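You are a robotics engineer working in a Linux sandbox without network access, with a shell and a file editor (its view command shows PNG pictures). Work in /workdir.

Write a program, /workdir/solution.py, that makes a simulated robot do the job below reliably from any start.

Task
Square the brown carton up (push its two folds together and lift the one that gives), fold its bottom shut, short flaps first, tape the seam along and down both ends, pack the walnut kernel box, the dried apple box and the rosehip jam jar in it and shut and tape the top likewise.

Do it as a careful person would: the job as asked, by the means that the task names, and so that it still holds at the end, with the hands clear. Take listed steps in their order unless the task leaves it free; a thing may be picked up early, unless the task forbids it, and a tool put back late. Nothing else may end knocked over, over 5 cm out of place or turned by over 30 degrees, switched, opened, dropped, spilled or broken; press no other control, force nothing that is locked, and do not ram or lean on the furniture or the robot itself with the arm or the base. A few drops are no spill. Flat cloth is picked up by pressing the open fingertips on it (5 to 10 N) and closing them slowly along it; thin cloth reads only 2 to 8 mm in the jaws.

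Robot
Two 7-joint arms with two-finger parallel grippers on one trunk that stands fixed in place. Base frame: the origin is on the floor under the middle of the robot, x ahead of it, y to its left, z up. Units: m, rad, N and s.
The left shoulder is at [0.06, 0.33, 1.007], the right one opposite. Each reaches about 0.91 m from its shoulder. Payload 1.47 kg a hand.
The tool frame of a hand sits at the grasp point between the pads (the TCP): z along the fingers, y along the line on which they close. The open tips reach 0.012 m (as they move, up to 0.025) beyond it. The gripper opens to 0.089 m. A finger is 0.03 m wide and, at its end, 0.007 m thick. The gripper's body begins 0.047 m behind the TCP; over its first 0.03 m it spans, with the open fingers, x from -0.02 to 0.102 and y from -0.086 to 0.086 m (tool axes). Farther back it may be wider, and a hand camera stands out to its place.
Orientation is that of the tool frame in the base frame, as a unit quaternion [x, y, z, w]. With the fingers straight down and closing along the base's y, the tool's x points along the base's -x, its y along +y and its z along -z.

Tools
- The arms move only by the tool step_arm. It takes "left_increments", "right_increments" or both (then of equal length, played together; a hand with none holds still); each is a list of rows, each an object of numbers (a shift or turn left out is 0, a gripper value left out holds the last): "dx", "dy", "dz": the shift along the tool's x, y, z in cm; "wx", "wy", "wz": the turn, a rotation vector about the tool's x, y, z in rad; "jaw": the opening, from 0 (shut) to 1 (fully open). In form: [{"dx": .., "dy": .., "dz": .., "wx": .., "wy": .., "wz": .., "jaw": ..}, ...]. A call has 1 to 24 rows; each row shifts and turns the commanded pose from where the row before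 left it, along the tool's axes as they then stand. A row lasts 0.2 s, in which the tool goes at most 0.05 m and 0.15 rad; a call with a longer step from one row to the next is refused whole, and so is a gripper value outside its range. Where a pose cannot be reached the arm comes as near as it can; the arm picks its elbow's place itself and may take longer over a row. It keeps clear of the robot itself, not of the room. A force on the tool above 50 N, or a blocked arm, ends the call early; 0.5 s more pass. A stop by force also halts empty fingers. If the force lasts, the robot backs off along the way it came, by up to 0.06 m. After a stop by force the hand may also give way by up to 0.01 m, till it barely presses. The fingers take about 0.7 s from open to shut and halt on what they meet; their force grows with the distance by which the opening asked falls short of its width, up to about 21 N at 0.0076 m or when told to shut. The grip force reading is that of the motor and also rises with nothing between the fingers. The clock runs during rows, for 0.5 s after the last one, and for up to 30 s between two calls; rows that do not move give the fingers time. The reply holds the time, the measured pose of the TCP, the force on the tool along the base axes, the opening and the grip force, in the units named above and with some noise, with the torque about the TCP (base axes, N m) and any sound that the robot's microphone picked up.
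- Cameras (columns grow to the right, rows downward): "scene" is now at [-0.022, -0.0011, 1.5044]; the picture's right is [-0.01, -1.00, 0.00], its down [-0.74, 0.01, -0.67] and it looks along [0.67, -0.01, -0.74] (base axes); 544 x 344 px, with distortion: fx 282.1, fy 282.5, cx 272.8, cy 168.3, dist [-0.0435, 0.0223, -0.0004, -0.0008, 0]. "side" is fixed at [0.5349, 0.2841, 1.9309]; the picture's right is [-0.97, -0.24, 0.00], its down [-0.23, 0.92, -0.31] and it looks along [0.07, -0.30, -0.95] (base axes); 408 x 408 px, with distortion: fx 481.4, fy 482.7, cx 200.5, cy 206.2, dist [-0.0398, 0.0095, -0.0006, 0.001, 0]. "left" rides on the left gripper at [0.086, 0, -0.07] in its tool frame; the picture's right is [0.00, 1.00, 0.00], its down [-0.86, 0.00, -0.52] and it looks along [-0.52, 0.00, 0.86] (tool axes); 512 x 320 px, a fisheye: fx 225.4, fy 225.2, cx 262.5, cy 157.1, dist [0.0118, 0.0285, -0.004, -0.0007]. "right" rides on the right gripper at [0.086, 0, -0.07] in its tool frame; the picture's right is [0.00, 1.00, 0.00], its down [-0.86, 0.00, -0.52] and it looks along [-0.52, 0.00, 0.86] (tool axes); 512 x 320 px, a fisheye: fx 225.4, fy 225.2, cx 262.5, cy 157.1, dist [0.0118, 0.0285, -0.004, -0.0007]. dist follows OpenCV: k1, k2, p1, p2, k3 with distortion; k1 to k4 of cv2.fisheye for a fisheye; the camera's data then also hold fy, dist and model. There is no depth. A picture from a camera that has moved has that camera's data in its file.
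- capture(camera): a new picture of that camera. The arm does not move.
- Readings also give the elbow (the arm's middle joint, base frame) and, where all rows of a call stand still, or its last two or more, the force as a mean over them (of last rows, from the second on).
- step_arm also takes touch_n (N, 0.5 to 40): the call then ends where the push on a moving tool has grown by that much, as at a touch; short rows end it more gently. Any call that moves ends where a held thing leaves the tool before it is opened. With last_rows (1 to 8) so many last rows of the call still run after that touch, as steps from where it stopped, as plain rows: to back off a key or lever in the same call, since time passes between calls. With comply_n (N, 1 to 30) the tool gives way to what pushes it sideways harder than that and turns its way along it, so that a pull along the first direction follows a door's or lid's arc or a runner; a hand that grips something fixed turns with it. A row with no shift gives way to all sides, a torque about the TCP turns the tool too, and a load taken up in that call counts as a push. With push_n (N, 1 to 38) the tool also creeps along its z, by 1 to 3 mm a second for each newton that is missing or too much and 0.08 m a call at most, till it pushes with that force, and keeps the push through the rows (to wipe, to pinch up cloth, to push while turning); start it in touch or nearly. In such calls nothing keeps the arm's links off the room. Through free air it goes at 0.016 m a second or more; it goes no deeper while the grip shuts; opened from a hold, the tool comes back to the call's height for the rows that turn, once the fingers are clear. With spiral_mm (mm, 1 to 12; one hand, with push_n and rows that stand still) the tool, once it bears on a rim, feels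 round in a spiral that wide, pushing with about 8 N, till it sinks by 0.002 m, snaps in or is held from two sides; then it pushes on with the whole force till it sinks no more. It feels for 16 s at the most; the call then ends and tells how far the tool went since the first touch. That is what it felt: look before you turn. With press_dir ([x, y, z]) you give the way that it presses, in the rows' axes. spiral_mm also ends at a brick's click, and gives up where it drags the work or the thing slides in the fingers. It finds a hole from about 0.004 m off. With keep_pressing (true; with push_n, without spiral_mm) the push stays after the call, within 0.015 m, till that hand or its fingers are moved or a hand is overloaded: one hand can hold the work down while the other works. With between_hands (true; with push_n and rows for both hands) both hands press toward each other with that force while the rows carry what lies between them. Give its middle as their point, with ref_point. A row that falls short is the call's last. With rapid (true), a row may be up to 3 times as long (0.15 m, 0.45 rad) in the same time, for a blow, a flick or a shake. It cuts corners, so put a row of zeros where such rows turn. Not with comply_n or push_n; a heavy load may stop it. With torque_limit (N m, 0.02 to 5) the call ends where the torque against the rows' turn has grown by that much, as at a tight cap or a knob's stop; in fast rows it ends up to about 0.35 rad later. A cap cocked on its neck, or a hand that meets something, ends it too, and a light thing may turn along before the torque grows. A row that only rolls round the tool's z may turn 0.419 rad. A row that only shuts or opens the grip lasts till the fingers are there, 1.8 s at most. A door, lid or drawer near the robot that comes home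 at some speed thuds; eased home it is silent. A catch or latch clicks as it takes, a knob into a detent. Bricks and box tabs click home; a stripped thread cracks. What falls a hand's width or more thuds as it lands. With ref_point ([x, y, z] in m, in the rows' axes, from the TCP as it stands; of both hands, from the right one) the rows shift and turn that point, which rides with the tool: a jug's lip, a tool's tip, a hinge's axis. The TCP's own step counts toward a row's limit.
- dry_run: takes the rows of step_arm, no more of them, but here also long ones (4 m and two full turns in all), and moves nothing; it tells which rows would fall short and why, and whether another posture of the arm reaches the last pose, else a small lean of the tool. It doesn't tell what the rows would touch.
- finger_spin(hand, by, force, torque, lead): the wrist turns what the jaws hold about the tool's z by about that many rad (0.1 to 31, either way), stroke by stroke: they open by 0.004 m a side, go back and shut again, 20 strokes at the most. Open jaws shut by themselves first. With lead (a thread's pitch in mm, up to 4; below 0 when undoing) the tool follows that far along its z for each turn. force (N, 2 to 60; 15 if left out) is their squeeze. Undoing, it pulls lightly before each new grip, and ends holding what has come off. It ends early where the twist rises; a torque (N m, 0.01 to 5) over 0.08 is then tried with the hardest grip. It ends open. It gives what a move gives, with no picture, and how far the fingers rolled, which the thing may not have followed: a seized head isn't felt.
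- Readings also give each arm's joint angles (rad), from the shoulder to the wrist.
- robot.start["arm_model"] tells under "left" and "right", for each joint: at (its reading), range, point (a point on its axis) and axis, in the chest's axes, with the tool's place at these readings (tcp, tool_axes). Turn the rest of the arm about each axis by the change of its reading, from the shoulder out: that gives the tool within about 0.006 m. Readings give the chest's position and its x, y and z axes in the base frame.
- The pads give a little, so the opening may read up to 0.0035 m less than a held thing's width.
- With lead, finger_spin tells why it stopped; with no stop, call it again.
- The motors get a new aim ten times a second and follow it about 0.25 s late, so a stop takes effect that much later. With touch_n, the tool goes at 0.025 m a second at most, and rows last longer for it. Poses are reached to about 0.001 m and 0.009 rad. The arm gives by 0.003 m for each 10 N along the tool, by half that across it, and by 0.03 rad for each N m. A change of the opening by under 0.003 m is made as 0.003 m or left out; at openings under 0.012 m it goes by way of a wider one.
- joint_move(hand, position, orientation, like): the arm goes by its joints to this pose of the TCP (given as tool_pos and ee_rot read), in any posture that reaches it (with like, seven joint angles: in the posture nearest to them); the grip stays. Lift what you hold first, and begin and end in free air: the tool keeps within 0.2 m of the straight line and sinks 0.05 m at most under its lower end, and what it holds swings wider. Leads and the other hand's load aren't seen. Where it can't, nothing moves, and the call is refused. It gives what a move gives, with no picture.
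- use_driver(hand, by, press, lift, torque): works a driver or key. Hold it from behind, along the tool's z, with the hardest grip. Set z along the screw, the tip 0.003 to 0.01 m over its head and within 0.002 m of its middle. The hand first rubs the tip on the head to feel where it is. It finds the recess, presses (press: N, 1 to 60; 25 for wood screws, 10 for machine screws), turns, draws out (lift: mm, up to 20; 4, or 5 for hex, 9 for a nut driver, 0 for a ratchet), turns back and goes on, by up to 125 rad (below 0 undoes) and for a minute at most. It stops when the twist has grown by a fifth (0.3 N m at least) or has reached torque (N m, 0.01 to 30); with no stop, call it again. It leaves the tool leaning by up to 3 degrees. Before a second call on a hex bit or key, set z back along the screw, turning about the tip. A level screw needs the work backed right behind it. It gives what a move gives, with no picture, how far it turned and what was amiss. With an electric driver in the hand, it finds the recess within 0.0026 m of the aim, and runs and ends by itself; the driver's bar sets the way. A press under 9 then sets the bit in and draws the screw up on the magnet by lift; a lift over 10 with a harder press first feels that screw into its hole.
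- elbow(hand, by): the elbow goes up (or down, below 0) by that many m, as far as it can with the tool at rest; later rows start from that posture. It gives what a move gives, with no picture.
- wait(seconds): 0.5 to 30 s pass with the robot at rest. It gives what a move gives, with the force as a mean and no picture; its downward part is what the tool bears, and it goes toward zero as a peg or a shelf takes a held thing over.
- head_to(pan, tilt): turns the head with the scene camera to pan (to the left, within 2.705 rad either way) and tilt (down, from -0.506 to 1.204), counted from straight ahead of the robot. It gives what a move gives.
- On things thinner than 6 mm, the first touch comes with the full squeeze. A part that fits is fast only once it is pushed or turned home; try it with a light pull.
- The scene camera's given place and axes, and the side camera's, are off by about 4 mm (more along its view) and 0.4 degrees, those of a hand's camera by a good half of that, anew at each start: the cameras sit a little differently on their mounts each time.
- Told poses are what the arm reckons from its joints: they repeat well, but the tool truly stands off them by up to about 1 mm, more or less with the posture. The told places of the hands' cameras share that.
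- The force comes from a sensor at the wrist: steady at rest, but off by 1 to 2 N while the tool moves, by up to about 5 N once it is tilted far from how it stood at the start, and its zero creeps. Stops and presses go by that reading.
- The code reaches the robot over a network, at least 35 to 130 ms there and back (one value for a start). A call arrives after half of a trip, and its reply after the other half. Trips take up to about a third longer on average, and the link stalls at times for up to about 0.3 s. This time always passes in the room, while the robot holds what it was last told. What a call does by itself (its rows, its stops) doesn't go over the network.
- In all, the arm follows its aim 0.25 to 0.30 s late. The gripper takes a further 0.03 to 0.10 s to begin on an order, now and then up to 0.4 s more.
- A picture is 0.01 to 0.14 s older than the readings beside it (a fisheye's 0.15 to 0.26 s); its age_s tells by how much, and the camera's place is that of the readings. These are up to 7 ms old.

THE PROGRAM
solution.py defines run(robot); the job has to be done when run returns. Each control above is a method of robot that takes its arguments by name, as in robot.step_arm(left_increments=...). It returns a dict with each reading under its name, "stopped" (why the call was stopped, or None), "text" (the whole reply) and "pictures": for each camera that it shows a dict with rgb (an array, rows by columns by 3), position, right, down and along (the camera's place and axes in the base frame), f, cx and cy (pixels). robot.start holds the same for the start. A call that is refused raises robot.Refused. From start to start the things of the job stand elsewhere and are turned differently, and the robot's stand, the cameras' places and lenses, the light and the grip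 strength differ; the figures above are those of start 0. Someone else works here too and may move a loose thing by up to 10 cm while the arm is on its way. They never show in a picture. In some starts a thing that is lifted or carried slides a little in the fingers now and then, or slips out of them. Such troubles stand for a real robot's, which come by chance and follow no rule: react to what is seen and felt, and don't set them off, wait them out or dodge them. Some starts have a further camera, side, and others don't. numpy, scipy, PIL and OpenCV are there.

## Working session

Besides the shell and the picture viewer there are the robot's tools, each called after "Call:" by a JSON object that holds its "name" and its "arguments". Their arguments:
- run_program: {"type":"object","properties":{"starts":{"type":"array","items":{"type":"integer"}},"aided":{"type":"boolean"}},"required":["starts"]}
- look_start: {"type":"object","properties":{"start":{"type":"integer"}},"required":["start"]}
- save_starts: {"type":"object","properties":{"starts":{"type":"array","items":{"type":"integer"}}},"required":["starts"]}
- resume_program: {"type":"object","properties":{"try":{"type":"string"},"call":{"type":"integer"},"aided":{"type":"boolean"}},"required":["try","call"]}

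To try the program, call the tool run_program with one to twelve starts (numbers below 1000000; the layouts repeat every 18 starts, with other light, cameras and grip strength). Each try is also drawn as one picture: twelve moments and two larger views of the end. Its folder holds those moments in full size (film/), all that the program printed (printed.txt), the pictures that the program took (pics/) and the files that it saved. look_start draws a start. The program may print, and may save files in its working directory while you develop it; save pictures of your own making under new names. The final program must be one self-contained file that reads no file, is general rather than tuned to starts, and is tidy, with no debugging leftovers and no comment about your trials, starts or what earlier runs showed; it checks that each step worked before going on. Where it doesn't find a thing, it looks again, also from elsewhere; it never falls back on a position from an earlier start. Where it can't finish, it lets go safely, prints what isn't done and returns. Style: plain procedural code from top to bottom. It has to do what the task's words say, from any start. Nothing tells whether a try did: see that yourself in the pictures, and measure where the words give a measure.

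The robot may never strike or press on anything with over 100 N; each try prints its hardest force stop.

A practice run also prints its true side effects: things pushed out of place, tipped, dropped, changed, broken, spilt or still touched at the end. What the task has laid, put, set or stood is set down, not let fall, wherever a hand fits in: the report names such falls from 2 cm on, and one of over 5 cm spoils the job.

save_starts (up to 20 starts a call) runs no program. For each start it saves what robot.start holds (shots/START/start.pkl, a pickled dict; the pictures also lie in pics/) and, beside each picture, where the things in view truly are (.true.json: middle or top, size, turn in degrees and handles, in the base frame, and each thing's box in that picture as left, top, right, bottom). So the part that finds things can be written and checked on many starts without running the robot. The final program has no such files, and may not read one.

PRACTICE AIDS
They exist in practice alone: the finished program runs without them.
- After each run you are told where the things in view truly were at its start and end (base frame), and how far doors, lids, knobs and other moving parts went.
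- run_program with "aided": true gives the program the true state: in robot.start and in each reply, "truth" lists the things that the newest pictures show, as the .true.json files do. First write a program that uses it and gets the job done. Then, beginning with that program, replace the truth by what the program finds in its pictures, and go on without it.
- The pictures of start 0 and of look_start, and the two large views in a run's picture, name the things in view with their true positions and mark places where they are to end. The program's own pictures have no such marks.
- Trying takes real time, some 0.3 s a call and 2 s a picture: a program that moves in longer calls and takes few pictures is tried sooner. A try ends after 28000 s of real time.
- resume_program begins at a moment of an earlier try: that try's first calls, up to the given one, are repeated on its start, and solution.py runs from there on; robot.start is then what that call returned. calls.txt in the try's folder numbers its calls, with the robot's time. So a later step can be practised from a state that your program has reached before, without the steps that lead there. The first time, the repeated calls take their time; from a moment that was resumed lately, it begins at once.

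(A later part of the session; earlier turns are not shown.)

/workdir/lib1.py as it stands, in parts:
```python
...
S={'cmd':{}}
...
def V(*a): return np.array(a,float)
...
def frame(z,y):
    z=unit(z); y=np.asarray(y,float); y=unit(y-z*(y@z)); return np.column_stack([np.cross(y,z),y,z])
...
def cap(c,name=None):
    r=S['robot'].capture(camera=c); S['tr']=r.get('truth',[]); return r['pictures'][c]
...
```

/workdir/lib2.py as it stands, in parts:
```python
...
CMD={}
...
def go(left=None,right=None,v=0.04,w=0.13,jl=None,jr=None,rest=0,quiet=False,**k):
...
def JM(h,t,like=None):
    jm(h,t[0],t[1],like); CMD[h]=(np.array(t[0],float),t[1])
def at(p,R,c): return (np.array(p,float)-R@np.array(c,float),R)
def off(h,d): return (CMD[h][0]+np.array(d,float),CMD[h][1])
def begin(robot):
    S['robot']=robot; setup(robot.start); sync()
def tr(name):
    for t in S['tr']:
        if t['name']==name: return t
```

Call:
{"name": "resume_program", "arguments": {"try": "010_start0", "call": 30, "aided": true}}

```text
start 0: the program ran to its end; ended at 113 s after 52 calls; force stops 0; side effects: none; picture: runs/013_start0/film.png
truly, at the start (base frame, m): brown carton middle [0.674, -0.18, 0.742], turned -90.0 degrees; walnut kernel box middle [0.626, 0.177, 0.769], turned -15.0 degrees; brown carton inside top [0.632, -0.18, 0.813], turned -90.0 degrees; dried apple box middle [0.601, 0.085, 0.767], turned -10.0 degrees; rosehip jam jar middle [0.65, 0.266, 0.781], turned -5.0 degrees; brown carton left bottom flap middle [0.595, -0.15, 0.748], turned to 0.0 degrees (shut 90.0, open 0.0); brown carton front bottom flap middle [0.591, -0.18, 0.742], turned to 0.0 degrees (shut 90.0, open 0.0); brown carton back bottom flap middle [0.591, -0.32, 0.751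], turned to 0.0 degrees (shut 90.0, open 0.0); brown carton left wall middle [0.674, -0.15, 0.748], turned to 2.0 degrees (shut 90.0, open 0.0); brown carton back wall middle [0.674, -0.32, 0.751], turned to 178.0 degrees (shut 90.0, open 0.0)
truly, at the end (base frame, m): brown carton middle [0.675, -0.116, 0.742], turned -90.0 degrees; walnut kernel box middle [0.626, 0.177, 0.769], turned -15.0 degrees; brown carton inside top [0.633, -0.116, 0.813], turned -90.0 degrees; dried apple box middle [0.601, 0.085, 0.767], turned -10.0 degrees; rosehip jam jar middle [0.65, 0.266, 0.781], turned -5.0 degrees; brown carton back wall middle [0.675, -0.238, 0.815], turned to 150.4 degrees (shut 90.0, open 0.0); brown carton right wall middle [0.675, -0.278, 0.777], turned to 29.6 degrees (shut 90.0, open 0.0); brown carton right bottom flap middle [0.595, -0.278, 0.777], turned to -0.0 degrees (shut 90.0, open 0.0); brown carton back bottom flap middle [0.591, -0.238, 0.815], turned to 0.0 degrees (shut 90.0, open 0.0); brown carton right top flap middle [0.755, -0.278, 0.777], turned to -0.0 degrees (shut 90.0, open 0.0); brown carton back top flap middle [0.759, -0.238, 0.815], turned to 0.0 degrees (shut 90.0, open 0.0); brown carton left wall middle [0.675, -0.076, 0.78], turned to 29.6 degrees (shut 90.0, open 0.0); blue tape gun middle [0.719, -0.51, 0.769], turned 0.0 degrees; brown carton left bottom flap middle [0.595, -0.076, 0.78], turned to 0.0 degrees (shut 90.0, open 0.0); brown carton left top flap middle [0.755, -0.076, 0.78], turned to 0.0 degrees (shut 90.0, open 0.0); brown carton front bottom flap middle [0.591, -0.116, 0.742], turned to 0.0 degrees (shut 90.0, open 0.0)
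truly, parts that move: brown carton left bottom flap turns from 90 (shut) to 0 (open) degrees: 0 at the start, 0 to 0 on the way, 0 at the end; brown carton front bottom flap turns from 90 (shut) to 0 (open) degrees: 0 at the start, 0 to 0 on the way, 0 at the end; brown carton back bottom flap turns from 90 (shut) to 0 (open) degrees: 0 at the start, 0 to 0 on the way, 0 at the end; brown carton left wall turns from 90 (shut) to 0 (open) degrees: 2 at the start, 2 to 80.5 on the way, 29.6 at the end; brown carton back wall turns from 90 (shut) to 0 (open) degrees: 178 at the start, 99.6 to 178 on the way, 150.4 at the end; brown carton right wall turns from 90 (shut) to 0 (open) degrees: 80.4 at the start, 29.6 to 80.4 on the way, 29.6 at the end; brown carton left top flap turns from 90 (shut) to 0 (open) degrees: 0 at the start, 0 to 0 on the way, 0 at the end; brown carton right bottom flap turns from 90 (shut) to 0 (open) degrees: -0 at the start, -0 to -0 on the way, -0 at the end
 th 29.6 root [0.675, -0.116, 0.742] Fl [0.6, 0.7, -0.2] Fr [0.1, 0.0, 0.0]
 t40 l [0.665, -0.161, 0.933] d[-1, 14, -1] F[0.5, 0.0, -0.6]
 th 29.6 root [0.675, -0.116, 0.742] Fl [0.5, 0.0, -0.6] Fr [0.2, -0.2, -0.1]
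 th 29.6 root [0.675, -0.116, 0.742] Fl [0.2, 0.1, -0.2] Fr [0.2, -0.3, 0.2]
 th 29.6 root [0.675, -0.116, 0.742] Fl [0.4, 0.0, -0.3] Fr [-0.1, 0.0, 0.1]
90 th 29.6 root [0.675, -0.116, 0.742] Fl [-0.1, -0.1, -0.5] Fr [0.1, 0.1, -0.1]
100 th 29.6 root [0.675, -0.116, 0.742] Fl [0.3, -0.2, -0.2] Fr [0.0, 0.2, -0.1]
110 th 29.6 root [0.675, -0.116, 0.742] Fl [0.1, -0.3, -0.4] Fr [0.2, 0.0, 0.1]
100 th 29.6 root [0.675, -0.116, 0.742] Fl [0.3, -0.1, -0.5] Fr [0.0, 0.0, -0.2]
90 th 29.6 root [0.675, -0.116, 0.742] Fl [0.5, 0.3, -0.4] Fr [0.3, 0.1, 0.0]
80 th 29.6 root [0.675, -0.116, 0.742] Fl [0.4, -0.1, 0.0] Fr [0.0, 0.3, -0.2]
90 th 29.6 root [0.675, -0.116, 0.742] Fl [0.2, -0.4, -0.1] Fr [0.3, 0.1, -0.1]
110 th 29.6 root [0.675, -0.116, 0.742] Fl [0.2, 0.2, -0.2] Fr [0.0, 0.0, 0.1]
125 th 29.6 root [0.675, -0.116, 0.742] Fl [0.7, -0.3, -0.4] Fr [0.2, 0.1, -0.1]
110 th 29.6 root [0.675, -0.116, 0.742] Fl [-0.1, 0.0, -0.3] Fr [0.1, 0.0, -0.1]
100 th 29.6 root [0.675, -0.116, 0.742] Fl [0.1, -0.2, -0.3] Fr [0.1, -0.2, -0.3]
90 th 29.6 root [0.675, -0.116, 0.742] Fl [0.1, -0.6, -0.2] Fr [0.2, 0.1, -0.3]
110 th 29.6 root [0.675, -0.116, 0.742] Fl [0.0, -0.1, 0.1] Fr [-0.1, 0.1, -0.3]
125 th 29.6 root [0.675, -0.116, 0.742] Fl [0.6, -0.3, -0.2] Fr [0.1, -0.1, -0.2]
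140 th 29.6 root [0.675, -0.116, 0.742] Fl [0.0, -0.3, -0.4] Fr [0.1, 0.1, -0.5]
125 th 29.6 root [0.675, -0.116, 0.742] Fl [0.1, 0.0, -0.4] Fr [0.1, -0.2, -0.6]
110 th 29.6 root [0.675, -0.116, 0.742] Fl [0.4, 0.2, -0.3] Fr [0.3, 0.0, -0.2]
100 th 29.6 root [0.675, -0.116, 0.742] Fl [0.4, 0.1, -0.6] Fr [0.0, 0.2, 0.0]
90 th 29.6 root [0.675, -0.116, 0.742] Fl [0.2, -0.3, -0.6] Fr [0.1, 0.1, -0.3]
free th 29.6 root [0.675, -0.116, 0.742] Fl [0.4, 0.1, -0.3] Fr [0.1, 0.1, -0.3]
free th 29.6 root [0.675, -0.116, 0.742] Fl [0.4, 0.1, -0.3] Fr [0.1, 0.1, -0.3]
```

```bash
cd /workdir; cat >> lib2.py <<'E'
def ang(tag='',cam='side'):
    cap(cam); t=[x for x in S['tr'] if x['name'] in('brown carton left wall','brown carton right wall')]
    t=t[0]['now'] if t else 180-(tr('brown carton back wall') or {'now':999})['now']
    fl=' '.join('%s=%.0f'%(''.join(w[0] for w in x['name'].split()[2:4]),x['now']) for x in S['tr'] if 'flap' in x['name'] and abs(x['now'])>0.9)
    r=S['r']; c=tr('brown carton') or {}; print(tag,'th %.1f'%t,c.get('centre'),c.get('yaw'),c.get('tilt'),fl,'Fl',r['left_wrist_force'],'Fr',r['right_wrist_force']); return t
E
cat lib1.py lib2.py > solution.py; cat >> solution.py <<'E'
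def run(robot):
    begin(robot); t=ang()
    go(off('left',[0,0,0.08]),off('right',[0,-0.1,0.0]),quiet=True)
    a=np.radians(62); hd=V(np.cos(-0.15),np.sin(-0.15),0)
    z=hd*np.sin(a)-Z*np.cos(a); RL=frame(z,np.cross(z,Z))
    c=V(-0.015,0,0.025)
    go(off('left',[-0.15,0,0.05]),quiet=True)
    JM('left',at([0.50,-0.17,0.80],RL,c))
    go([at([0.53,-0.175,0.752],RL,c),at([0.578,-0.18,0.752],RL,c)],v=0.02,jl=0.15)
    go(at([0.575,-0.18,0.73],RL,c),v=0.003,touch_n=3)
    go(off('left',[-0.004,0,-0.008]),v=0.003,rest=3); t=ang()
    B=V(0.666,tr('brown carton')['centre'][1]-0.1,0.744)
    RR=CMD['right'][1]; c=V(0,0.006,0.025)
    def P(t,r=0.14,o=0.0): t=np.radians(t); return B+r*V(0,-np.cos(t),np.sin(t))+o*V(0,-np.sin(t),-np.cos(t))
    go(None,at(P(30)-Y*0.02,RR,c),quiet=True)
    go(None,[at(P(t)-Z*0.004,RR,c) for t in (30,40,50,60,70,80,88)],v=0.015,rest=3,quiet=True); ang()
    a=np.radians(25); R2=frame([0,np.sin(a),-np.cos(a)],[0,1,0])
    go(None,at(P(88,0.12,0.003),R2,c),v=0.01,rest=3,quiet=True); t=ang()
    if t<70: return
    last=88
    for t in (90,110,90,70,50,90,130,110,90,70,110,150,130,110,90,70):
        go(None,[at(P(x,0.12,0.003),R2,c) for x in np.linspace(last,t,5)[1:]],v=0.015,rest=4,quiet=True); ang(t); last=t
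E
```

```text
(no output)
```

Call:
{"name": "resume_program", "arguments": {"try": "013_start0", "call": 32, "aided": true}}

```text
start 0: the program ran to its end; ended at 99 s after 45 calls; force stops 0; side effects: parcel front bottom is still touched; picture: runs/014_start0/film.png
truly, at the start (base frame, m): brown carton middle [0.674, -0.18, 0.742], turned -90.0 degrees; walnut kernel box middle [0.626, 0.177, 0.769], turned -15.0 degrees; brown carton inside top [0.632, -0.18, 0.813], turned -90.0 degrees; dried apple box middle [0.601, 0.085, 0.767], turned -10.0 degrees; rosehip jam jar middle [0.65, 0.266, 0.781], turned -5.0 degrees; brown carton left bottom flap middle [0.595, -0.15, 0.748], turned to 0.0 degrees (shut 90.0, open 0.0); brown carton front bottom flap middle [0.591, -0.18, 0.742], turned to 0.0 degrees (shut 90.0, open 0.0); brown carton back bottom flap middle [0.591, -0.32, 0.751], turned to 0.0 degrees (shut 90.0, open 0.0); brown carton left wall middle [0.674, -0.15, 0.748], turned to 2.0 degrees (shut 90.0, open 0.0); brown carton back wall middle [0.674, -0.32, 0.751], turned to 178.0 degrees (shut 90.0, open 0.0)
truly, at the end (base frame, m): brown carton middle [0.676, -0.109, 0.742], turned -88.0 degrees; walnut kernel box middle [0.626, 0.177, 0.769], turned -15.0 degrees; brown carton inside top [0.633, -0.111, 0.814], turned -88.0 degrees; dried apple box middle [0.601, 0.085, 0.767], turned -10.0 degrees; rosehip jam jar middle [0.65, 0.266, 0.781], turned -5.0 degrees; brown carton right bottom flap middle [0.6, -0.22, 0.813], turned to -1.4 degrees (shut 90.0, open 0.0); brown carton front bottom flap middle [0.592, -0.113, 0.742], turned to -0.0 degrees (shut 90.0, open 0.0); brown carton right wall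 middle [0.68, -0.216, 0.813], turned to 85.9 degrees (shut 90.0, open 0.0); brown carton right top flap middle [0.759, -0.213, 0.813], turned to -0.0 degrees (shut 90.0, open 0.0); brown carton back bottom flap middle [0.592, -0.122, 0.885], turned to 0.0 degrees (shut 90.0, open 0.0); brown carton back wall middle [0.676, -0.119, 0.885], turned to 94.1 degrees (shut 90.0, open 0.0); brown carton left bottom flap middle [0.592, -0.015, 0.814], turned to 0.0 degrees (shut 90.0, open 0.0); brown carton back top flap middle [0.76, -0.116, 0.885], turned to 0.0 degrees (shut 90.0, open 0.0); brown carton left wall middle [0.672, -0.012, 0.814], turned to 85.9 degrees (shut 90.0, open 0.0); brown carton front top flap middle [0.759, -0.106, 0.742], turned to 0.2 degrees (shut 90.0, open 0.0); brown carton left top flap middle [0.752, -0.009, 0.814], turned to 0.0 degrees (shut 90.0, open 0.0)
truly, parts that move: brown carton left bottom flap turns from 90 (shut) to 0 (open) degrees: 0 at the start, 0 to 0 on the way, 0 at the end; brown carton front bottom flap turns from 90 (shut) to 0 (open) degrees: 0 at the start, -0.1 to 0 on the way, -0 at the end; brown carton back bottom flap turns from 90 (shut) to 0 (open) degrees: 0 at the start, 0 to 0 on the way, 0 at the end; brown carton left wall turns from 90 (shut) to 0 (open) degrees: 2 at the start, 2 to 135.1 on the way, 85.9 at the end; brown carton back wall turns from 90 (shut) to 0 (open) degrees: 178 at the start, 45 to 178 on the way, 94.1 at the end; brown carton right wall turns from 90 (shut) to 0 (open) degrees: 80.4 at the start, 29.5 to 135.1 on the way, 85.9 at the end; brown carton left top flap turns from 90 (shut) to 0 (open) degrees: 0 at the start, 0 to 0 on the way, 0 at the end; brown carton right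 bottom flap turns from 90 (shut) to 0 (open) degrees: -0 at the start, -9.4 to -0 on the way, -1.4 at the end
 th 29.6 [0.675, -0.116, 0.742] -90.0 0  Fl [0.6, 0.6, -0.3] Fr [0.2, -0.4, 0.0]
jm left t 42.2 p [ 0.485  -0.167   0.8246] F [0.1, 0.4, -0.6] T [-0.04, -0.09, -0.05] w 0.0 q [0.66, 0.68, 0.47, 1.88, -1.93, 1.0, 2.34] el [0.22, 0.18, 1.21]
 t45 l [0.563, -0.178, 0.776] d[0, 0, 0] F[0.3, 0.1, -0.9]
 t46 l [0.562, -0.179, 0.768] d[0, 0, 0] F[0.1, 0.2, -0.1] stopped in row 5 (left hand): the force on the tool changed by as much as was asked; the commanded p
 t48 l [0.562, -0.178, 0.767] d[3, 0, 7] F[1.4, 1.6, 8.3]
 th 29.5 [0.675, -0.116, 0.742] -90.0 0  Fl [1.4, 1.6, 8.3] Fr [0.1, -0.4, -0.1]
 th 88.1 [0.675, -0.116, 0.742] -90.0 0  Fl [1.3, 1.4, 8.3] Fr [-0.1, -1.5, 2.5]
 th 88.6 [0.675, -0.116, 0.742] -90.0 0  Fl [1.9, 1.7, 8.3] Fr [-4.7, -3.0, 12.7]
90 th 90.8 [0.675, -0.116, 0.742] -90.0 0  Fl [1.9, 0.9, 8.2] Fr [-4.1, -2.5, 12.8]
110 th 109.5 [0.675, -0.116, 0.742] -90.0 0  Fl [1.2, 1.4, 8.5] Fr [0.0, -2.0, -0.9]
90 th 91.1 [0.675, -0.116, 0.742] -90.0 0  Fl [1.3, 1.6, 8.7] Fr [-0.4, -1.4, -1.1]
70 th 72.6 [0.675, -0.116, 0.742] -90.0 0  Fl [1.2, 1.5, 8.7] Fr [-0.6, -1.7, -0.8]
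50 th 55.4 [0.675, -0.116, 0.742] -90.0 0  Fl [1.2, 1.5, 8.9] Fr [-0.3, -1.0, -0.8]
90 th 91.0 [0.675, -0.116, 0.742] -90.0 0  Fl [1.3, 1.4, 8.7] Fr [-0.1, -1.6, -0.5]
130 th 128.8 [0.675, -0.116, 0.742] -90.0 0 rb=-6 Fl [1.3, 1.2, 8.6] Fr [-0.8, -1.7, 0.8]
110 th 109.3 [0.675, -0.116, 0.742] -90.0 0 rb=-1 Fl [1.2, 1.4, 8.7] Fr [-0.4, -1.8, -0.9]
90 th 91.3 [0.675, -0.116, 0.742] -90.0 0 rb=-1 Fl [1.2, 1.3, 8.5] Fr [-0.3, -1.4, -0.9]
70 th 73.4 [0.675, -0.116, 0.742] -90.0 0 rb=-1 Fl [1.3, 1.3, 8.6] Fr [-0.5, -1.0, -0.8]
110 th 109.4 [0.675, -0.116, 0.742] -90.0 0 rb=-1 Fl [1.0, 1.3, 8.6] Fr [-0.1, -2.0, -0.7]
150 th 135.1 [0.678, -0.108, 0.742] -88.0 0 rb=-9 Fl [4.5, 5.7, 7.9] Fr [-10.0, -20.6, 32.4]
130 th 126.8 [0.676, -0.109, 0.742] -88.0 0 rb=-5 Fl [2.4, 4.1, 8.3] Fr [-0.6, -1.7, 0.1]
110 th 106.8 [0.676, -0.109, 0.742] -88.0 0 rb=-1 Fl [2.3, 3.7, 8.3] Fr [-0.4, -0.9, -1.0]
90 th 88.5 [0.676, -0.109, 0.742] -88.0 0 rb=-1 Fl [2.2, 3.6, 8.3] Fr [-0.4, -0.8, -0.6]
70 th 85.9 [0.676, -0.109, 0.742] -88.0 0 rb=-1 Fl [1.9, 3.3, 8.3] Fr [-0.2, -0.9, -0.7]
```

```bash
cd /workdir; ls; ls runs
```

```text
kin.py
lib0.py
lib1.py
lib2.py
pics
runs
shots
solution.py
start0
tmp
002_start0
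003_start0
004_start0
005_start0
006_start0
007_start0
008_start0
009_start0
010_start0
011_start0
012_start0
013_start0
014_start0
```

```bash
cd /workdir; cat lib1.py; echo ------------; cat lib2.py; echo -----------; cat kin.py; echo ----------; sed -n '/^def run/,$p' solution.py
```

```text
import numpy as np, cv2, pickle
from scipy.spatial.transform import Rotation as Rot
np.set_printoptions(precision=4,suppress=True,linewidth=160)
S={'cmd':{}}
def unit(v):
    v=np.asarray(v,float); return v/np.linalg.norm(v)
def V(*a): return np.array(a,float)
def rot(axis,a): return cv2.Rodrigues(np.asarray(axis,float)*a)[0]
def rotvec(R): return Rot.from_matrix(R).as_rotvec()
def frame(z,y):
    z=unit(z); y=np.asarray(y,float); y=unit(y-z*(y@z)); return np.column_stack([np.cross(y,z),y,z])
def setup(start):
    S['r']=start
    if 'arm_model' in start: S['model']=start['arm_model']
    else: S['model']=pickle.load(open('/workdir/shots/0/start.pkl','rb'))['arm_model']
    S['arm']={}
    for h,m in S['model'].items():
        S['arm'][h]=dict(at=np.array(m['at']),lim=np.array(m['range']),pt=np.array(m['point'])+V(0,0,1.007),ax=np.array([unit(a) for a in m['axis']]),tcp=np.array(m['tcp'])+V(0,0,1.007),R=Rot.from_matrix(np.array(m['tool_axes']).T).as_matrix())
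def fk(h,q):
    m=S['arm'][h]; R=np.eye(3); t=np.zeros(3); P=np.zeros((7,3)); A=np.zeros((7,3))
    for i in range(7):
        P[i]=R@m['pt'][i]+t; A[i]=R@m['ax'][i]
        Ri=rot(A[i],q[i]-m['at'][i]); R=Ri@R; t=Ri@(t-P[i])+P[i]
    return R@m['tcp']+t,R@m['R'],P,A
def ik(h,p,R,q,it=60,pull=0.0):
    lim=S['arm'][h]['lim']; q=np.array(q,float)
    for k in range(it):
        p0,R0,P,A=fk(h,q)
        e=np.r_[p-p0,0.3*rotvec(R@R0.T)]
        J=np.vstack([np.cross(A,p0-P).T,0.3*A.T])
        n=np.linalg.norm(e)
        if n<1e-4 and (not pull or k>it-10): break
        Ji=J.T@np.linalg.inv(J@J.T+(1e-5+0.02*n)*np.eye(6))
        d=Ji@e
        if pull and k<it-12:
            g=np.zeros(7); g[:3]=np.cross(A[:3],P[3]-P[:3])@V(0,0.5 if h=='left' else -0.5,1)
            u=(q-lim.mean(1))/(lim[:,1]-lim[:,0])*2; g-=0.3*u**5
            d+=pull*(g-Ji@(J@g))
        d*=min(1,0.4/np.abs(d).max()); q=np.clip(q+d,lim[:,0]+0.02,lim[:,1]-0.02)
    p0,R0,P,A=fk(h,q)
    return q,np.linalg.norm(np.r_[p-p0,0.3*rotvec(R@R0.T)]),P[3]
def postures(h,p,R,n=14):
    rng=np.random.default_rng(0); lim=S['arm'][h]['lim']; out=[]
    for i in range(n):
        q0=rng.uniform(lim[:,0],lim[:,1])*0.8
        if i%2==0:q0[:4]=[0,0.5,0,1.5]
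        q,e,el=ik(h,p,R,q0,pull=1.0)
        if e<1e-3 and not any(np.abs(q-o[0]).max()<0.3 for o in out): out.append((q,el))
    return out
def pose(h):
    r=S['r']; return np.array(r[h+'_tool_pos']),Rot.from_quat(r[h+'_ee_rot']).as_matrix()
def rep(h,tag=''):
    r=S['r']; print(tag,h,'t',r['time_s'],'p',pose(h)[0],'F',r[h+'_wrist_force'],'T',r[h+'_wrist_torque'],'w',r[h+'_width'],'q',np.round(r[h+'_joint angles'],2).tolist(),'el',np.round(r[h+'_elbow'],2).tolist(),*[l[:110] for l in r['text'].split('\n') if l.split(':')[0] not in KNOWN and not l.startswith(('left_','right_')) and 'allow a turn' not in l])
KNOWN=('time_s','chest position','chest axes','head pan, tilt')
def jm(h,p,R,like=None):
    p=np.array(p,float)
    if like is None:
        ps=postures(h,p,R); qn=np.array(S['r'][h+'_joint angles']); lim=S['arm'][h]['lim']
        if ps: like=min(ps,key=lambda o:0.15*np.linalg.norm(o[0]-qn)-4*o[1][2]+np.abs((o[0]-lim.mean(1))/(lim[:,1]-lim[:,0])*2).max()**4)[0]
    k={} if like is None else {'like':[float(x) for x in like]}
    r=S['robot'].joint_move(hand=h,position=[float(x) for x in p],orientation=[float(x) for x in Rot.from_matrix(R).as_quat()],**k); S['r']=r; rep(h,'jm'); return r
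def rows(p0,R0,p1,R1,v=0.04,w=0.14,jaw=None,n=None):
    rv=Rot.from_matrix(R0.T@R1).as_rotvec()
    n=n or max(1,int(np.ceil(max(np.linalg.norm(p1-p0)/v,np.linalg.norm(rv)/w))))
    out=[];R=R0
    for i in range(n):
        d=R.T@(p1-p0)/n*100
        o=dict(zip(['dx','dy','dz','wx','wy','wz'],[float(x) for x in list(d)+list(rv/n)]))
        if jaw is not None:o['jaw']=jaw
        out.append(o); R=R@Rot.from_rotvec(rv/n).as_matrix()
    return out
def mv(h,p,R=None,v=0.04,jaw=None,w=0.14,**k):
    p0,R0=pose(h)
    if R is None:R=R0
    rs=rows(p0,R0,np.array(p,float),R,v,w,jaw=jaw)
    for i in range(0,len(rs),24):
        r=S['robot'].step_arm(**{h+'_increments':rs[i:i+24]},**k); S['r']=r
        if r['stopped']: break
    e=pose(h)[0]-p
    rep(h,'mv'+(' ERR %s'%e if np.linalg.norm(e)>0.003 else ''))
    return r
def jaw(h,v,n=4):
    r=S['robot'].step_arm(**{h+'_increments':[{'jaw':v}]+[{}]*n}); S['r']=r; print('jaw',r[h+'_width'],r[h+'_grip_force']); return r
def cap(c,name=None):
    r=S['robot'].capture(camera=c); S['tr']=r.get('truth',[]); return r['pictures'][c]
def camlook(campos,target,up=(0,0,1)):
    a=unit(np.array(target,float)-campos); up=np.array(up,float)
    d=-unit(up-a*(a@up)); r=np.cross(d,a)
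    C=np.column_stack([r,d,a]); Ct=np.column_stack([[0,1,0],unit([-0.855,0,-0.5185]),unit([-0.5185,0,0.855])])
    R=C@Ct.T
    return np.array(campos)-R@np.array([0.086,0,-0.07]),R
def truth(key,r=None):
    for t in (r or S['r']).get('truth',[]):
        if key in t['name']: print('  T',{k:v for k,v in t.items() if k in('name','centre','yaw','tilt','now','top','pivot','axis')})
def cst(c='side',tag=''):
    cap(c); o=[]
    for t in S['tr']:
        n=t['name']
        if n=='brown carton': o.insert(0,'root %s yaw %s tilt %s |'%(t['centre'],t['yaw'],t['tilt']))
        elif 'now' in t: w=n.split()[2:]; o.append('%s=%.0f'%(''.join(x[0] for x in w if x!='flap'),t['now'])+('' if x_ok(t) else ''))
    print('  C',tag,*o)
def x_ok(t): return True
def tipz(width):
    return float(np.interp(width,[0,0.02,0.04,0.06,0.075,0.0887],[0.025,0.0245,0.023,0.02,0.0165,0.012]))
def mv2(pl,Rl,pr,Rr,v=0.04,**k):
    a=pose('left');b=pose('right')
    Rl=a[1] if Rl is None else Rl; Rr=b[1] if Rr is None else Rr
    n=max(len(rows(*a,pl,Rl,v)),len(rows(*b,pr,Rr,v)))
    S['r']=S['robot'].step_arm(left_increments=rows(*a,pl,Rl,n=n),right_increments=rows(*b,pr,Rr,n=n),**k); rep('left');rep('right')
def rel(h,d,n=1,rest=0,**k):
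    R=pose(h)[1]; d=R.T@np.array(d,float)/n*100
    S['r']=S['robot'].step_arm(**{h+'_increments':[dict(dx=d[0],dy=d[1],dz=d[2])]*n+[{}]*rest},**k)
def brief(tag=''):
    r=S['r']; print(tag,'t',r['time_s'],*['%s %s F%s'%(h[0],pose(h)[0],r[h+'_wrist_force']) for h in('left','right')],(r['stopped'] or '')[:60])
------------
X,Y,Z=np.eye(3)
CMD={}
def sync(h=None):
    for k in ([h] if h else ['left','right']): CMD[k]=pose(k)
def slerp(a,b,s):
    return a[0]+(b[0]-a[0])*s, a[1]@Rot.from_rotvec(rotvec(a[1].T@b[1])*s).as_matrix()
def go(left=None,right=None,v=0.04,w=0.13,jl=None,jr=None,rest=0,quiet=False,**k):
    "left/right: list of (p,R) way points"
    paths={h:(p if isinstance(p,list) else [p]) for h,p in (('left',left),('right',right)) if p is not None}
    n=max(len(p) for p in paths.values()); last={h:CMD[h] for h in paths}; seq={h:[] for h in paths}
    for i in range(n):
        nxt={}
        for h,p in paths.items():
            t=p[min(i,len(p)-1)]; nxt[h]=(np.array(t[0],float),last[h][1] if t[1] is None else t[1])
        m=max(1,int(np.ceil(max(max(np.linalg.norm(nxt[h][0]-last[h][0])/v,np.linalg.norm(rotvec(last[h][1].T@nxt[h][1]))/w) for h in paths))))
        for h in paths: seq[h]+=[slerp(last[h],nxt[h],(j+1)/m) for j in range(m)]
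        last=nxt
    for h in paths: seq[h]+=[last[h]]*rest
    N=len(next(iter(seq.values())))
    for i in range(0,N,24):
        a={}; before=dict(CMD)
        for h in paths:
            rs=[]; c=CMD[h]
            for t in seq[h][i:i+24]:
                d=c[1].T@(t[0]-c[0])*100; rv=rotvec(c[1].T@t[1])
                o=dict(zip(['dx','dy','dz','wx','wy','wz'],[round(float(x),6) for x in list(d)+list(rv)])); c=t
                j=jl if h=='left' else jr
                if j is not None:o['jaw']=j
                rs.append(o)
            a[h+'_increments']=rs; CMD[h]=c
        r=S['r']=S['robot'].step_arm(**a,**k)
        if r['stopped'] or 'push_n' in k:
            for h in paths: sync(h)
            if r['stopped']: break
    if not quiet: show(list(paths))
    return r
def show(hs=('left','right'),tag='',q=False):
    r=S['r']
    print(tag,'t%.0f'%r['time_s'],*['%s %s d%s F%s'%(h[0],np.round(pose(h)[0],3).tolist(),np.round((pose(h)[0]-CMD[h][0])*1000).astype(int).tolist(),r[h+'_wrist_force'])+(' q%s'%np.round(r[h+'_joint angles'],1).tolist() if q else '') for h in hs],*[l[:100] for l in r['text'].split('\n') if l.split(':')[0] not in KNOWN and not l.startswith(('left_','right_')) and 'allow a turn' not in l])
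def JM(h,t,like=None):
    jm(h,t[0],t[1],like); CMD[h]=(np.array(t[0],float),t[1])
def at(p,R,c): return (np.array(p,float)-R@np.array(c,float),R)
def off(h,d): return (CMD[h][0]+np.array(d,float),CMD[h][1])
def begin(robot):
    S['robot']=robot; setup(robot.start); sync()
def tr(name):
    for t in S['tr']:
        if t['name']==name: return t
def ang(tag='',cam='side'):
    cap(cam); t=[x for x in S['tr'] if x['name'] in('brown carton left wall','brown carton right wall')]
    t=t[0]['now'] if t else 180-(tr('brown carton back wall') or {'now':999})['now']
    fl=' '.join('%s=%.0f'%(''.join(w[0] for w in x['name'].split()[2:4]),x['now']) for x in S['tr'] if 'flap' in x['name'] and abs(x['now'])>0.9)
    r=S['r']; c=tr('brown carton') or {}; print(tag,'th %.1f'%t,c.get('centre'),c.get('yaw'),c.get('tilt'),fl,'Fl',r['left_wrist_force'],'Fr',r['right_wrist_force']); return t
-----------
import numpy as np, pickle, cv2
from scipy.spatial.transform import Rotation as Rot
from scipy.optimize import least_squares
np.set_printoptions(precision=4,suppress=True,linewidth=160)
def project(pic,P):
    P=np.atleast_2d(P)-pic['position']
    x,y,z=P@pic['right'],P@pic['down'],P@pic['along']
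    k=pic['dist']
    if pic['model']=='fisheye':
        r=np.hypot(x,y)+1e-12; t=np.arctan2(r,z); t2=t*t
        s=t*(1+t2*(k[0]+t2*(k[1]+t2*(k[2]+t2*k[3]))))/r
        u,v=x*s,y*s
    else:
        a,b=x/z,y/z; r2=a*a+b*b; s=1+r2*(k[0]+r2*(k[1]+r2*k[4]))
        u=a*s+2*k[2]*a*b+k[3]*(r2+2*a*a); v=b*s+k[2]*(r2+2*b*b)+2*k[3]*a*b
    return np.column_stack([pic['cx']+pic['f']*u,pic['cy']+pic['fy']*v])
def rays(pic,uv):
    uv=np.atleast_2d(np.array(uv,float)); u=(uv[:,0]-pic['cx'])/pic['f']; v=(uv[:,1]-pic['cy'])/pic['fy']; k=pic['dist']
    if pic['model']=='fisheye':
        rd=np.hypot(u,v)+1e-12; t=rd.copy()
        for _ in range(12):
            t2=t*t; t=rd/(1+t2*(k[0]+t2*(k[1]+t2*(k[2]+t2*k[3]))))
        d=np.column_stack([u/rd*np.sin(t),v/rd*np.sin(t),np.cos(t)])
    else:
        K=np.eye(3); n=cv2.undistortPoints(np.column_stack([u,v])[:,None],K,np.array(k))[:,0]
        d=np.column_stack([n,np.ones(len(n))]); d/=np.linalg.norm(d,axis=1)[:,None]
    return d@np.array([pic['right'],pic['down'],pic['along']])
def onz(pic,uv,z):
    d=rays(pic,uv); return pic['position']+d*((z-pic['position'][2])/d[:,2])[:,None]
def tri(obs):
    A=np.zeros((3,3));b=np.zeros(3)
    for pic,uv in obs:
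        d=rays(pic,uv)[0]; M=np.eye(3)-np.outer(d,d); A+=M; b+=M@pic['position']
    p=np.linalg.solve(A,b); return p,[float(np.round(np.linalg.norm(project(pic,p)[0]-uv),1)) for pic,uv in obs]
def loadpic(path):
    import json
    path=path.replace('.png','')
    d=json.load(open(path+'.json'))
    d={k:(np.array(v) if isinstance(v,list) else v) for k,v in d.items()}
    d['rgb']=cv2.imread(path+'.png')[...,::-1].copy(); return d
def ortho(pic,o,ex,ey,xr,yr,res=0.0005,grid=0.02):
    xs=np.arange(xr[0],xr[1],res); ys=np.arange(yr[1],yr[0],-res)
    X,Y=np.meshgrid(xs,ys); P=np.array(o)+X[...,None]*np.array(ex)+Y[...,None]*np.array(ey)
    uv=project(pic,P.reshape(-1,3)).reshape(*X.shape,2).astype(np.float32)
    im=cv2.remap(pic['rgb'],uv[...,0],uv[...,1],cv2.INTER_CUBIC)[...,::-1].copy()
    if grid:
        for gx in np.arange(np.ceil(xr[0]/grid)*grid,xr[1],grid):
            c=int(round((gx-xr[0])/res)); cv2.putText(im,'%.0f'%(gx*1000),(c-10,12),0,0.35,(0,255,255),1)
            for gy in np.arange(np.ceil(yr[0]/grid)*grid,yr[1],grid):
                r=int(round((yr[1]-gy)/res)); cv2.circle(im,(c,r),1,(0,255,0),-1)
                cv2.putText(im,'%.0f'%(gy*1000),(0,r+3),0,0.35,(0,255,255),1)
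    return im
----------
def run(robot):
    begin(robot); t=ang()
    go(off('left',[0,0,0.08]),off('right',[0,-0.1,0.0]),quiet=True)
    a=np.radians(62); hd=V(np.cos(-0.15),np.sin(-0.15),0)
    z=hd*np.sin(a)-Z*np.cos(a); RL=frame(z,np.cross(z,Z))
    c=V(-0.015,0,0.025)
    go(off('left',[-0.15,0,0.05]),quiet=True)
    JM('left',at([0.50,-0.17,0.80],RL,c))
    go([at([0.53,-0.175,0.752],RL,c),at([0.578,-0.18,0.752],RL,c)],v=0.02,jl=0.15)
    go(at([0.575,-0.18,0.73],RL,c),v=0.003,touch_n=3)
    go(off('left',[-0.004,0,-0.008]),v=0.003,rest=3); t=ang()
    B=V(0.666,tr('brown carton')['centre'][1]-0.1,0.744)
    RR=CMD['right'][1]; c=V(0,0.006,0.025)
    def P(t,r=0.14,o=0.0): t=np.radians(t); return B+r*V(0,-np.cos(t),np.sin(t))+o*V(0,-np.sin(t),-np.cos(t))
    go(None,at(P(30)-Y*0.02,RR,c),quiet=True)
    go(None,[at(P(t)-Z*0.004,RR,c) for t in (30,40,50,60,70,80,88)],v=0.015,rest=3,quiet=True); ang()
    a=np.radians(25); R2=frame([0,np.sin(a),-np.cos(a)],[0,1,0])
    go(None,at(P(88,0.12,0.003),R2,c),v=0.01,rest=3,quiet=True); t=ang()
    if t<70: return
    last=88
    for t in (90,110,90,70,50,90,130,110,90,70,110,150,130,110,90,70):
        go(None,[at(P(x,0.12,0.003),R2,c) for x in np.linspace(last,t,5)[1:]],v=0.015,rest=4,quiet=True); ang(t); last=t
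```

View /workdir/start0/pics/000_scene.png

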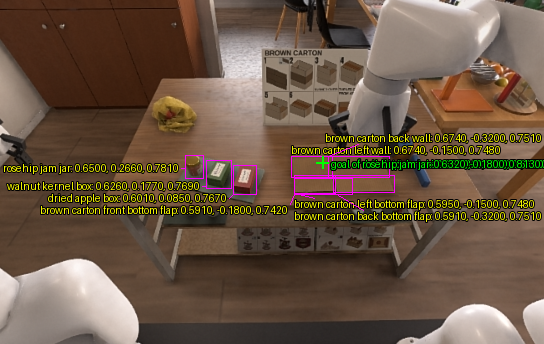

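```bash
cd /workdir; ls runs/014_start0 runs/014_start0/film runs/003_start0/pics runs/002_start0/pics tmp; cat runs/014_start0/calls.txt | tail -30; cat runs/014_start0/printed.txt | tail -40
```

```text
runs/002_start0/pics:
000_left.json
000_left.png
000_right.json
000_right.png
000_scene.json
000_scene.png
000_side.json
000_side.png
002_right.json
002_right.png
005_right.json
005_right.png
007_right.json
007_right.png
009_right.json
009_right.png
011_right.json
011_right.png
015_right.json
015_right.png
017_right.json
017_right.png
021_right.json
021_right.png
023_right.json
023_right.png
025_right.json
025_right.png
028_right.json
028_right.png
030_right.json
030_right.png
031_scene.json
031_scene.png

runs/003_start0/pics:
000_left.json
000_left.png
000_right.json
000_right.png
000_scene.json
000_scene.png
000_side.json
000_side.png
002_right.json
002_right.png
006_right.json
006_right.png
009_right.json
009_right.png
014_scene.json
014_scene.png
015_side.json
015_side.png
019_left.json
019_left.png
023_left.json
023_left.png
028_left.json
028_left.png
032_left.json
032_left.png
037_left.json
037_left.png
041_left.json
041_left.png

runs/014_start0:
calls.txt
film
film.png
pics
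printed.txt
solution.py

runs/014_start0/film:
00_32s.png
01_37s.png
02_42s.png
03_48s.png
04_54s.png
05_62s.png
06_69s.png
07_75s.png
08_82s.png
09_89s.png
10_94s.png
11_99s.png

tmp:
a.png
b.png
m.py
mont.py
scenes0.png
scenes1.png
side0.png
truth.py
48 61.6 s step_arm
49 61.7 s capture
50 64.0 s step_arm
51 64.1 s capture
52 66.4 s step_arm
53 66.5 s capture
54 68.7 s step_arm
55 68.8 s capture
56 71.9 s step_arm
57 72.0 s capture
58 75.1 s step_arm
59 75.2 s capture
60 77.5 s step_arm
61 77.6 s capture
62 79.8 s step_arm
63 80.0 s capture
64 82.2 s step_arm
65 82.4 s capture
66 85.4 s step_arm
67 85.5 s capture
68 88.6 s step_arm
69 88.7 s capture
70 91.8 s step_arm
71 91.9 s capture
72 94.2 s step_arm
73 94.3 s capture
74 96.6 s step_arm
75 96.7 s capture
76 99.0 s step_arm
77 99.1 s capture
 th 29.6 [0.675, -0.116, 0.742] -90.0 0  Fl [0.6, 0.6, -0.3] Fr [0.2, -0.4, 0.0]
jm left t 42.2 p [ 0.485  -0.167   0.8246] F [0.1, 0.4, -0.6] T [-0.04, -0.09, -0.05] w 0.0 q [0.66, 0.68, 0.47, 1.88, -1.93, 1.0, 2.34] el [0.22, 0.18, 1.21]
 t45 l [0.563, -0.178, 0.776] d[0, 0, 0] F[0.3, 0.1, -0.9]
 t46 l [0.562, -0.179, 0.768] d[0, 0, 0] F[0.1, 0.2, -0.1] stopped in row 5 (left hand): the force on the tool changed by as much as was asked; the commanded p
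 t48 l [0.562, -0.178, 0.767] d[3, 0, 7] F[1.4, 1.6, 8.3]
 th 29.5 [0.675, -0.116, 0.742] -90.0 0  Fl [1.4, 1.6, 8.3] Fr [0.1, -0.4, -0.1]
 th 88.1 [0.675, -0.116, 0.742] -90.0 0  Fl [1.3, 1.4, 8.3] Fr [-0.1, -1.5, 2.5]
 th 88.6 [0.675, -0.116, 0.742] -90.0 0  Fl [1.9, 1.7, 8.3] Fr [-4.7, -3.0, 12.7]
90 th 90.8 [0.675, -0.116, 0.742] -90.0 0  Fl [1.9, 0.9, 8.2] Fr [-4.1, -2.5, 12.8]
110 th 109.5 [0.675, -0.116, 0.742] -90.0 0  Fl [1.2, 1.4, 8.5] Fr [0.0, -2.0, -0.9]
90 th 91.1 [0.675, -0.116, 0.742] -90.0 0  Fl [1.3, 1.6, 8.7] Fr [-0.4, -1.4, -1.1]
70 th 72.6 [0.675, -0.116, 0.742] -90.0 0  Fl [1.2, 1.5, 8.7] Fr [-0.6, -1.7, -0.8]
50 th 55.4 [0.675, -0.116, 0.742] -90.0 0  Fl [1.2, 1.5, 8.9] Fr [-0.3, -1.0, -0.8]
90 th 91.0 [0.675, -0.116, 0.742] -90.0 0  Fl [1.3, 1.4, 8.7] Fr [-0.1, -1.6, -0.5]
130 th 128.8 [0.675, -0.116, 0.742] -90.0 0 rb=-6 Fl [1.3, 1.2, 8.6] Fr [-0.8, -1.7, 0.8]
110 th 109.3 [0.675, -0.116, 0.742] -90.0 0 rb=-1 Fl [1.2, 1.4, 8.7] Fr [-0.4, -1.8, -0.9]
90 th 91.3 [0.675, -0.116, 0.742] -90.0 0 rb=-1 Fl [1.2, 1.3, 8.5] Fr [-0.3, -1.4, -0.9]
70 th 73.4 [0.675, -0.116, 0.742] -90.0 0 rb=-1 Fl [1.3, 1.3, 8.6] Fr [-0.5, -1.0, -0.8]
110 th 109.4 [0.675, -0.116, 0.742] -90.0 0 rb=-1 Fl [1.0, 1.3, 8.6] Fr [-0.1, -2.0, -0.7]
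150 th 135.1 [0.678, -0.108, 0.742] -88.0 0 rb=-9 Fl [4.5, 5.7, 7.9] Fr [-10.0, -20.6, 32.4]
130 th 126.8 [0.676, -0.109, 0.742] -88.0 0 rb=-5 Fl [2.4, 4.1, 8.3] Fr [-0.6, -1.7, 0.1]
110 th 106.8 [0.676, -0.109, 0.742] -88.0 0 rb=-1 Fl [2.3, 3.7, 8.3] Fr [-0.4, -0.9, -1.0]
90 th 88.5 [0.676, -0.109, 0.742] -88.0 0 rb=-1 Fl [2.2, 3.6, 8.3] Fr [-0.4, -0.8, -0.6]
70 th 85.9 [0.676, -0.109, 0.742] -88.0 0 rb=-1 Fl [1.9, 3.3, 8.3] Fr [-0.2, -0.9, -0.7]
```

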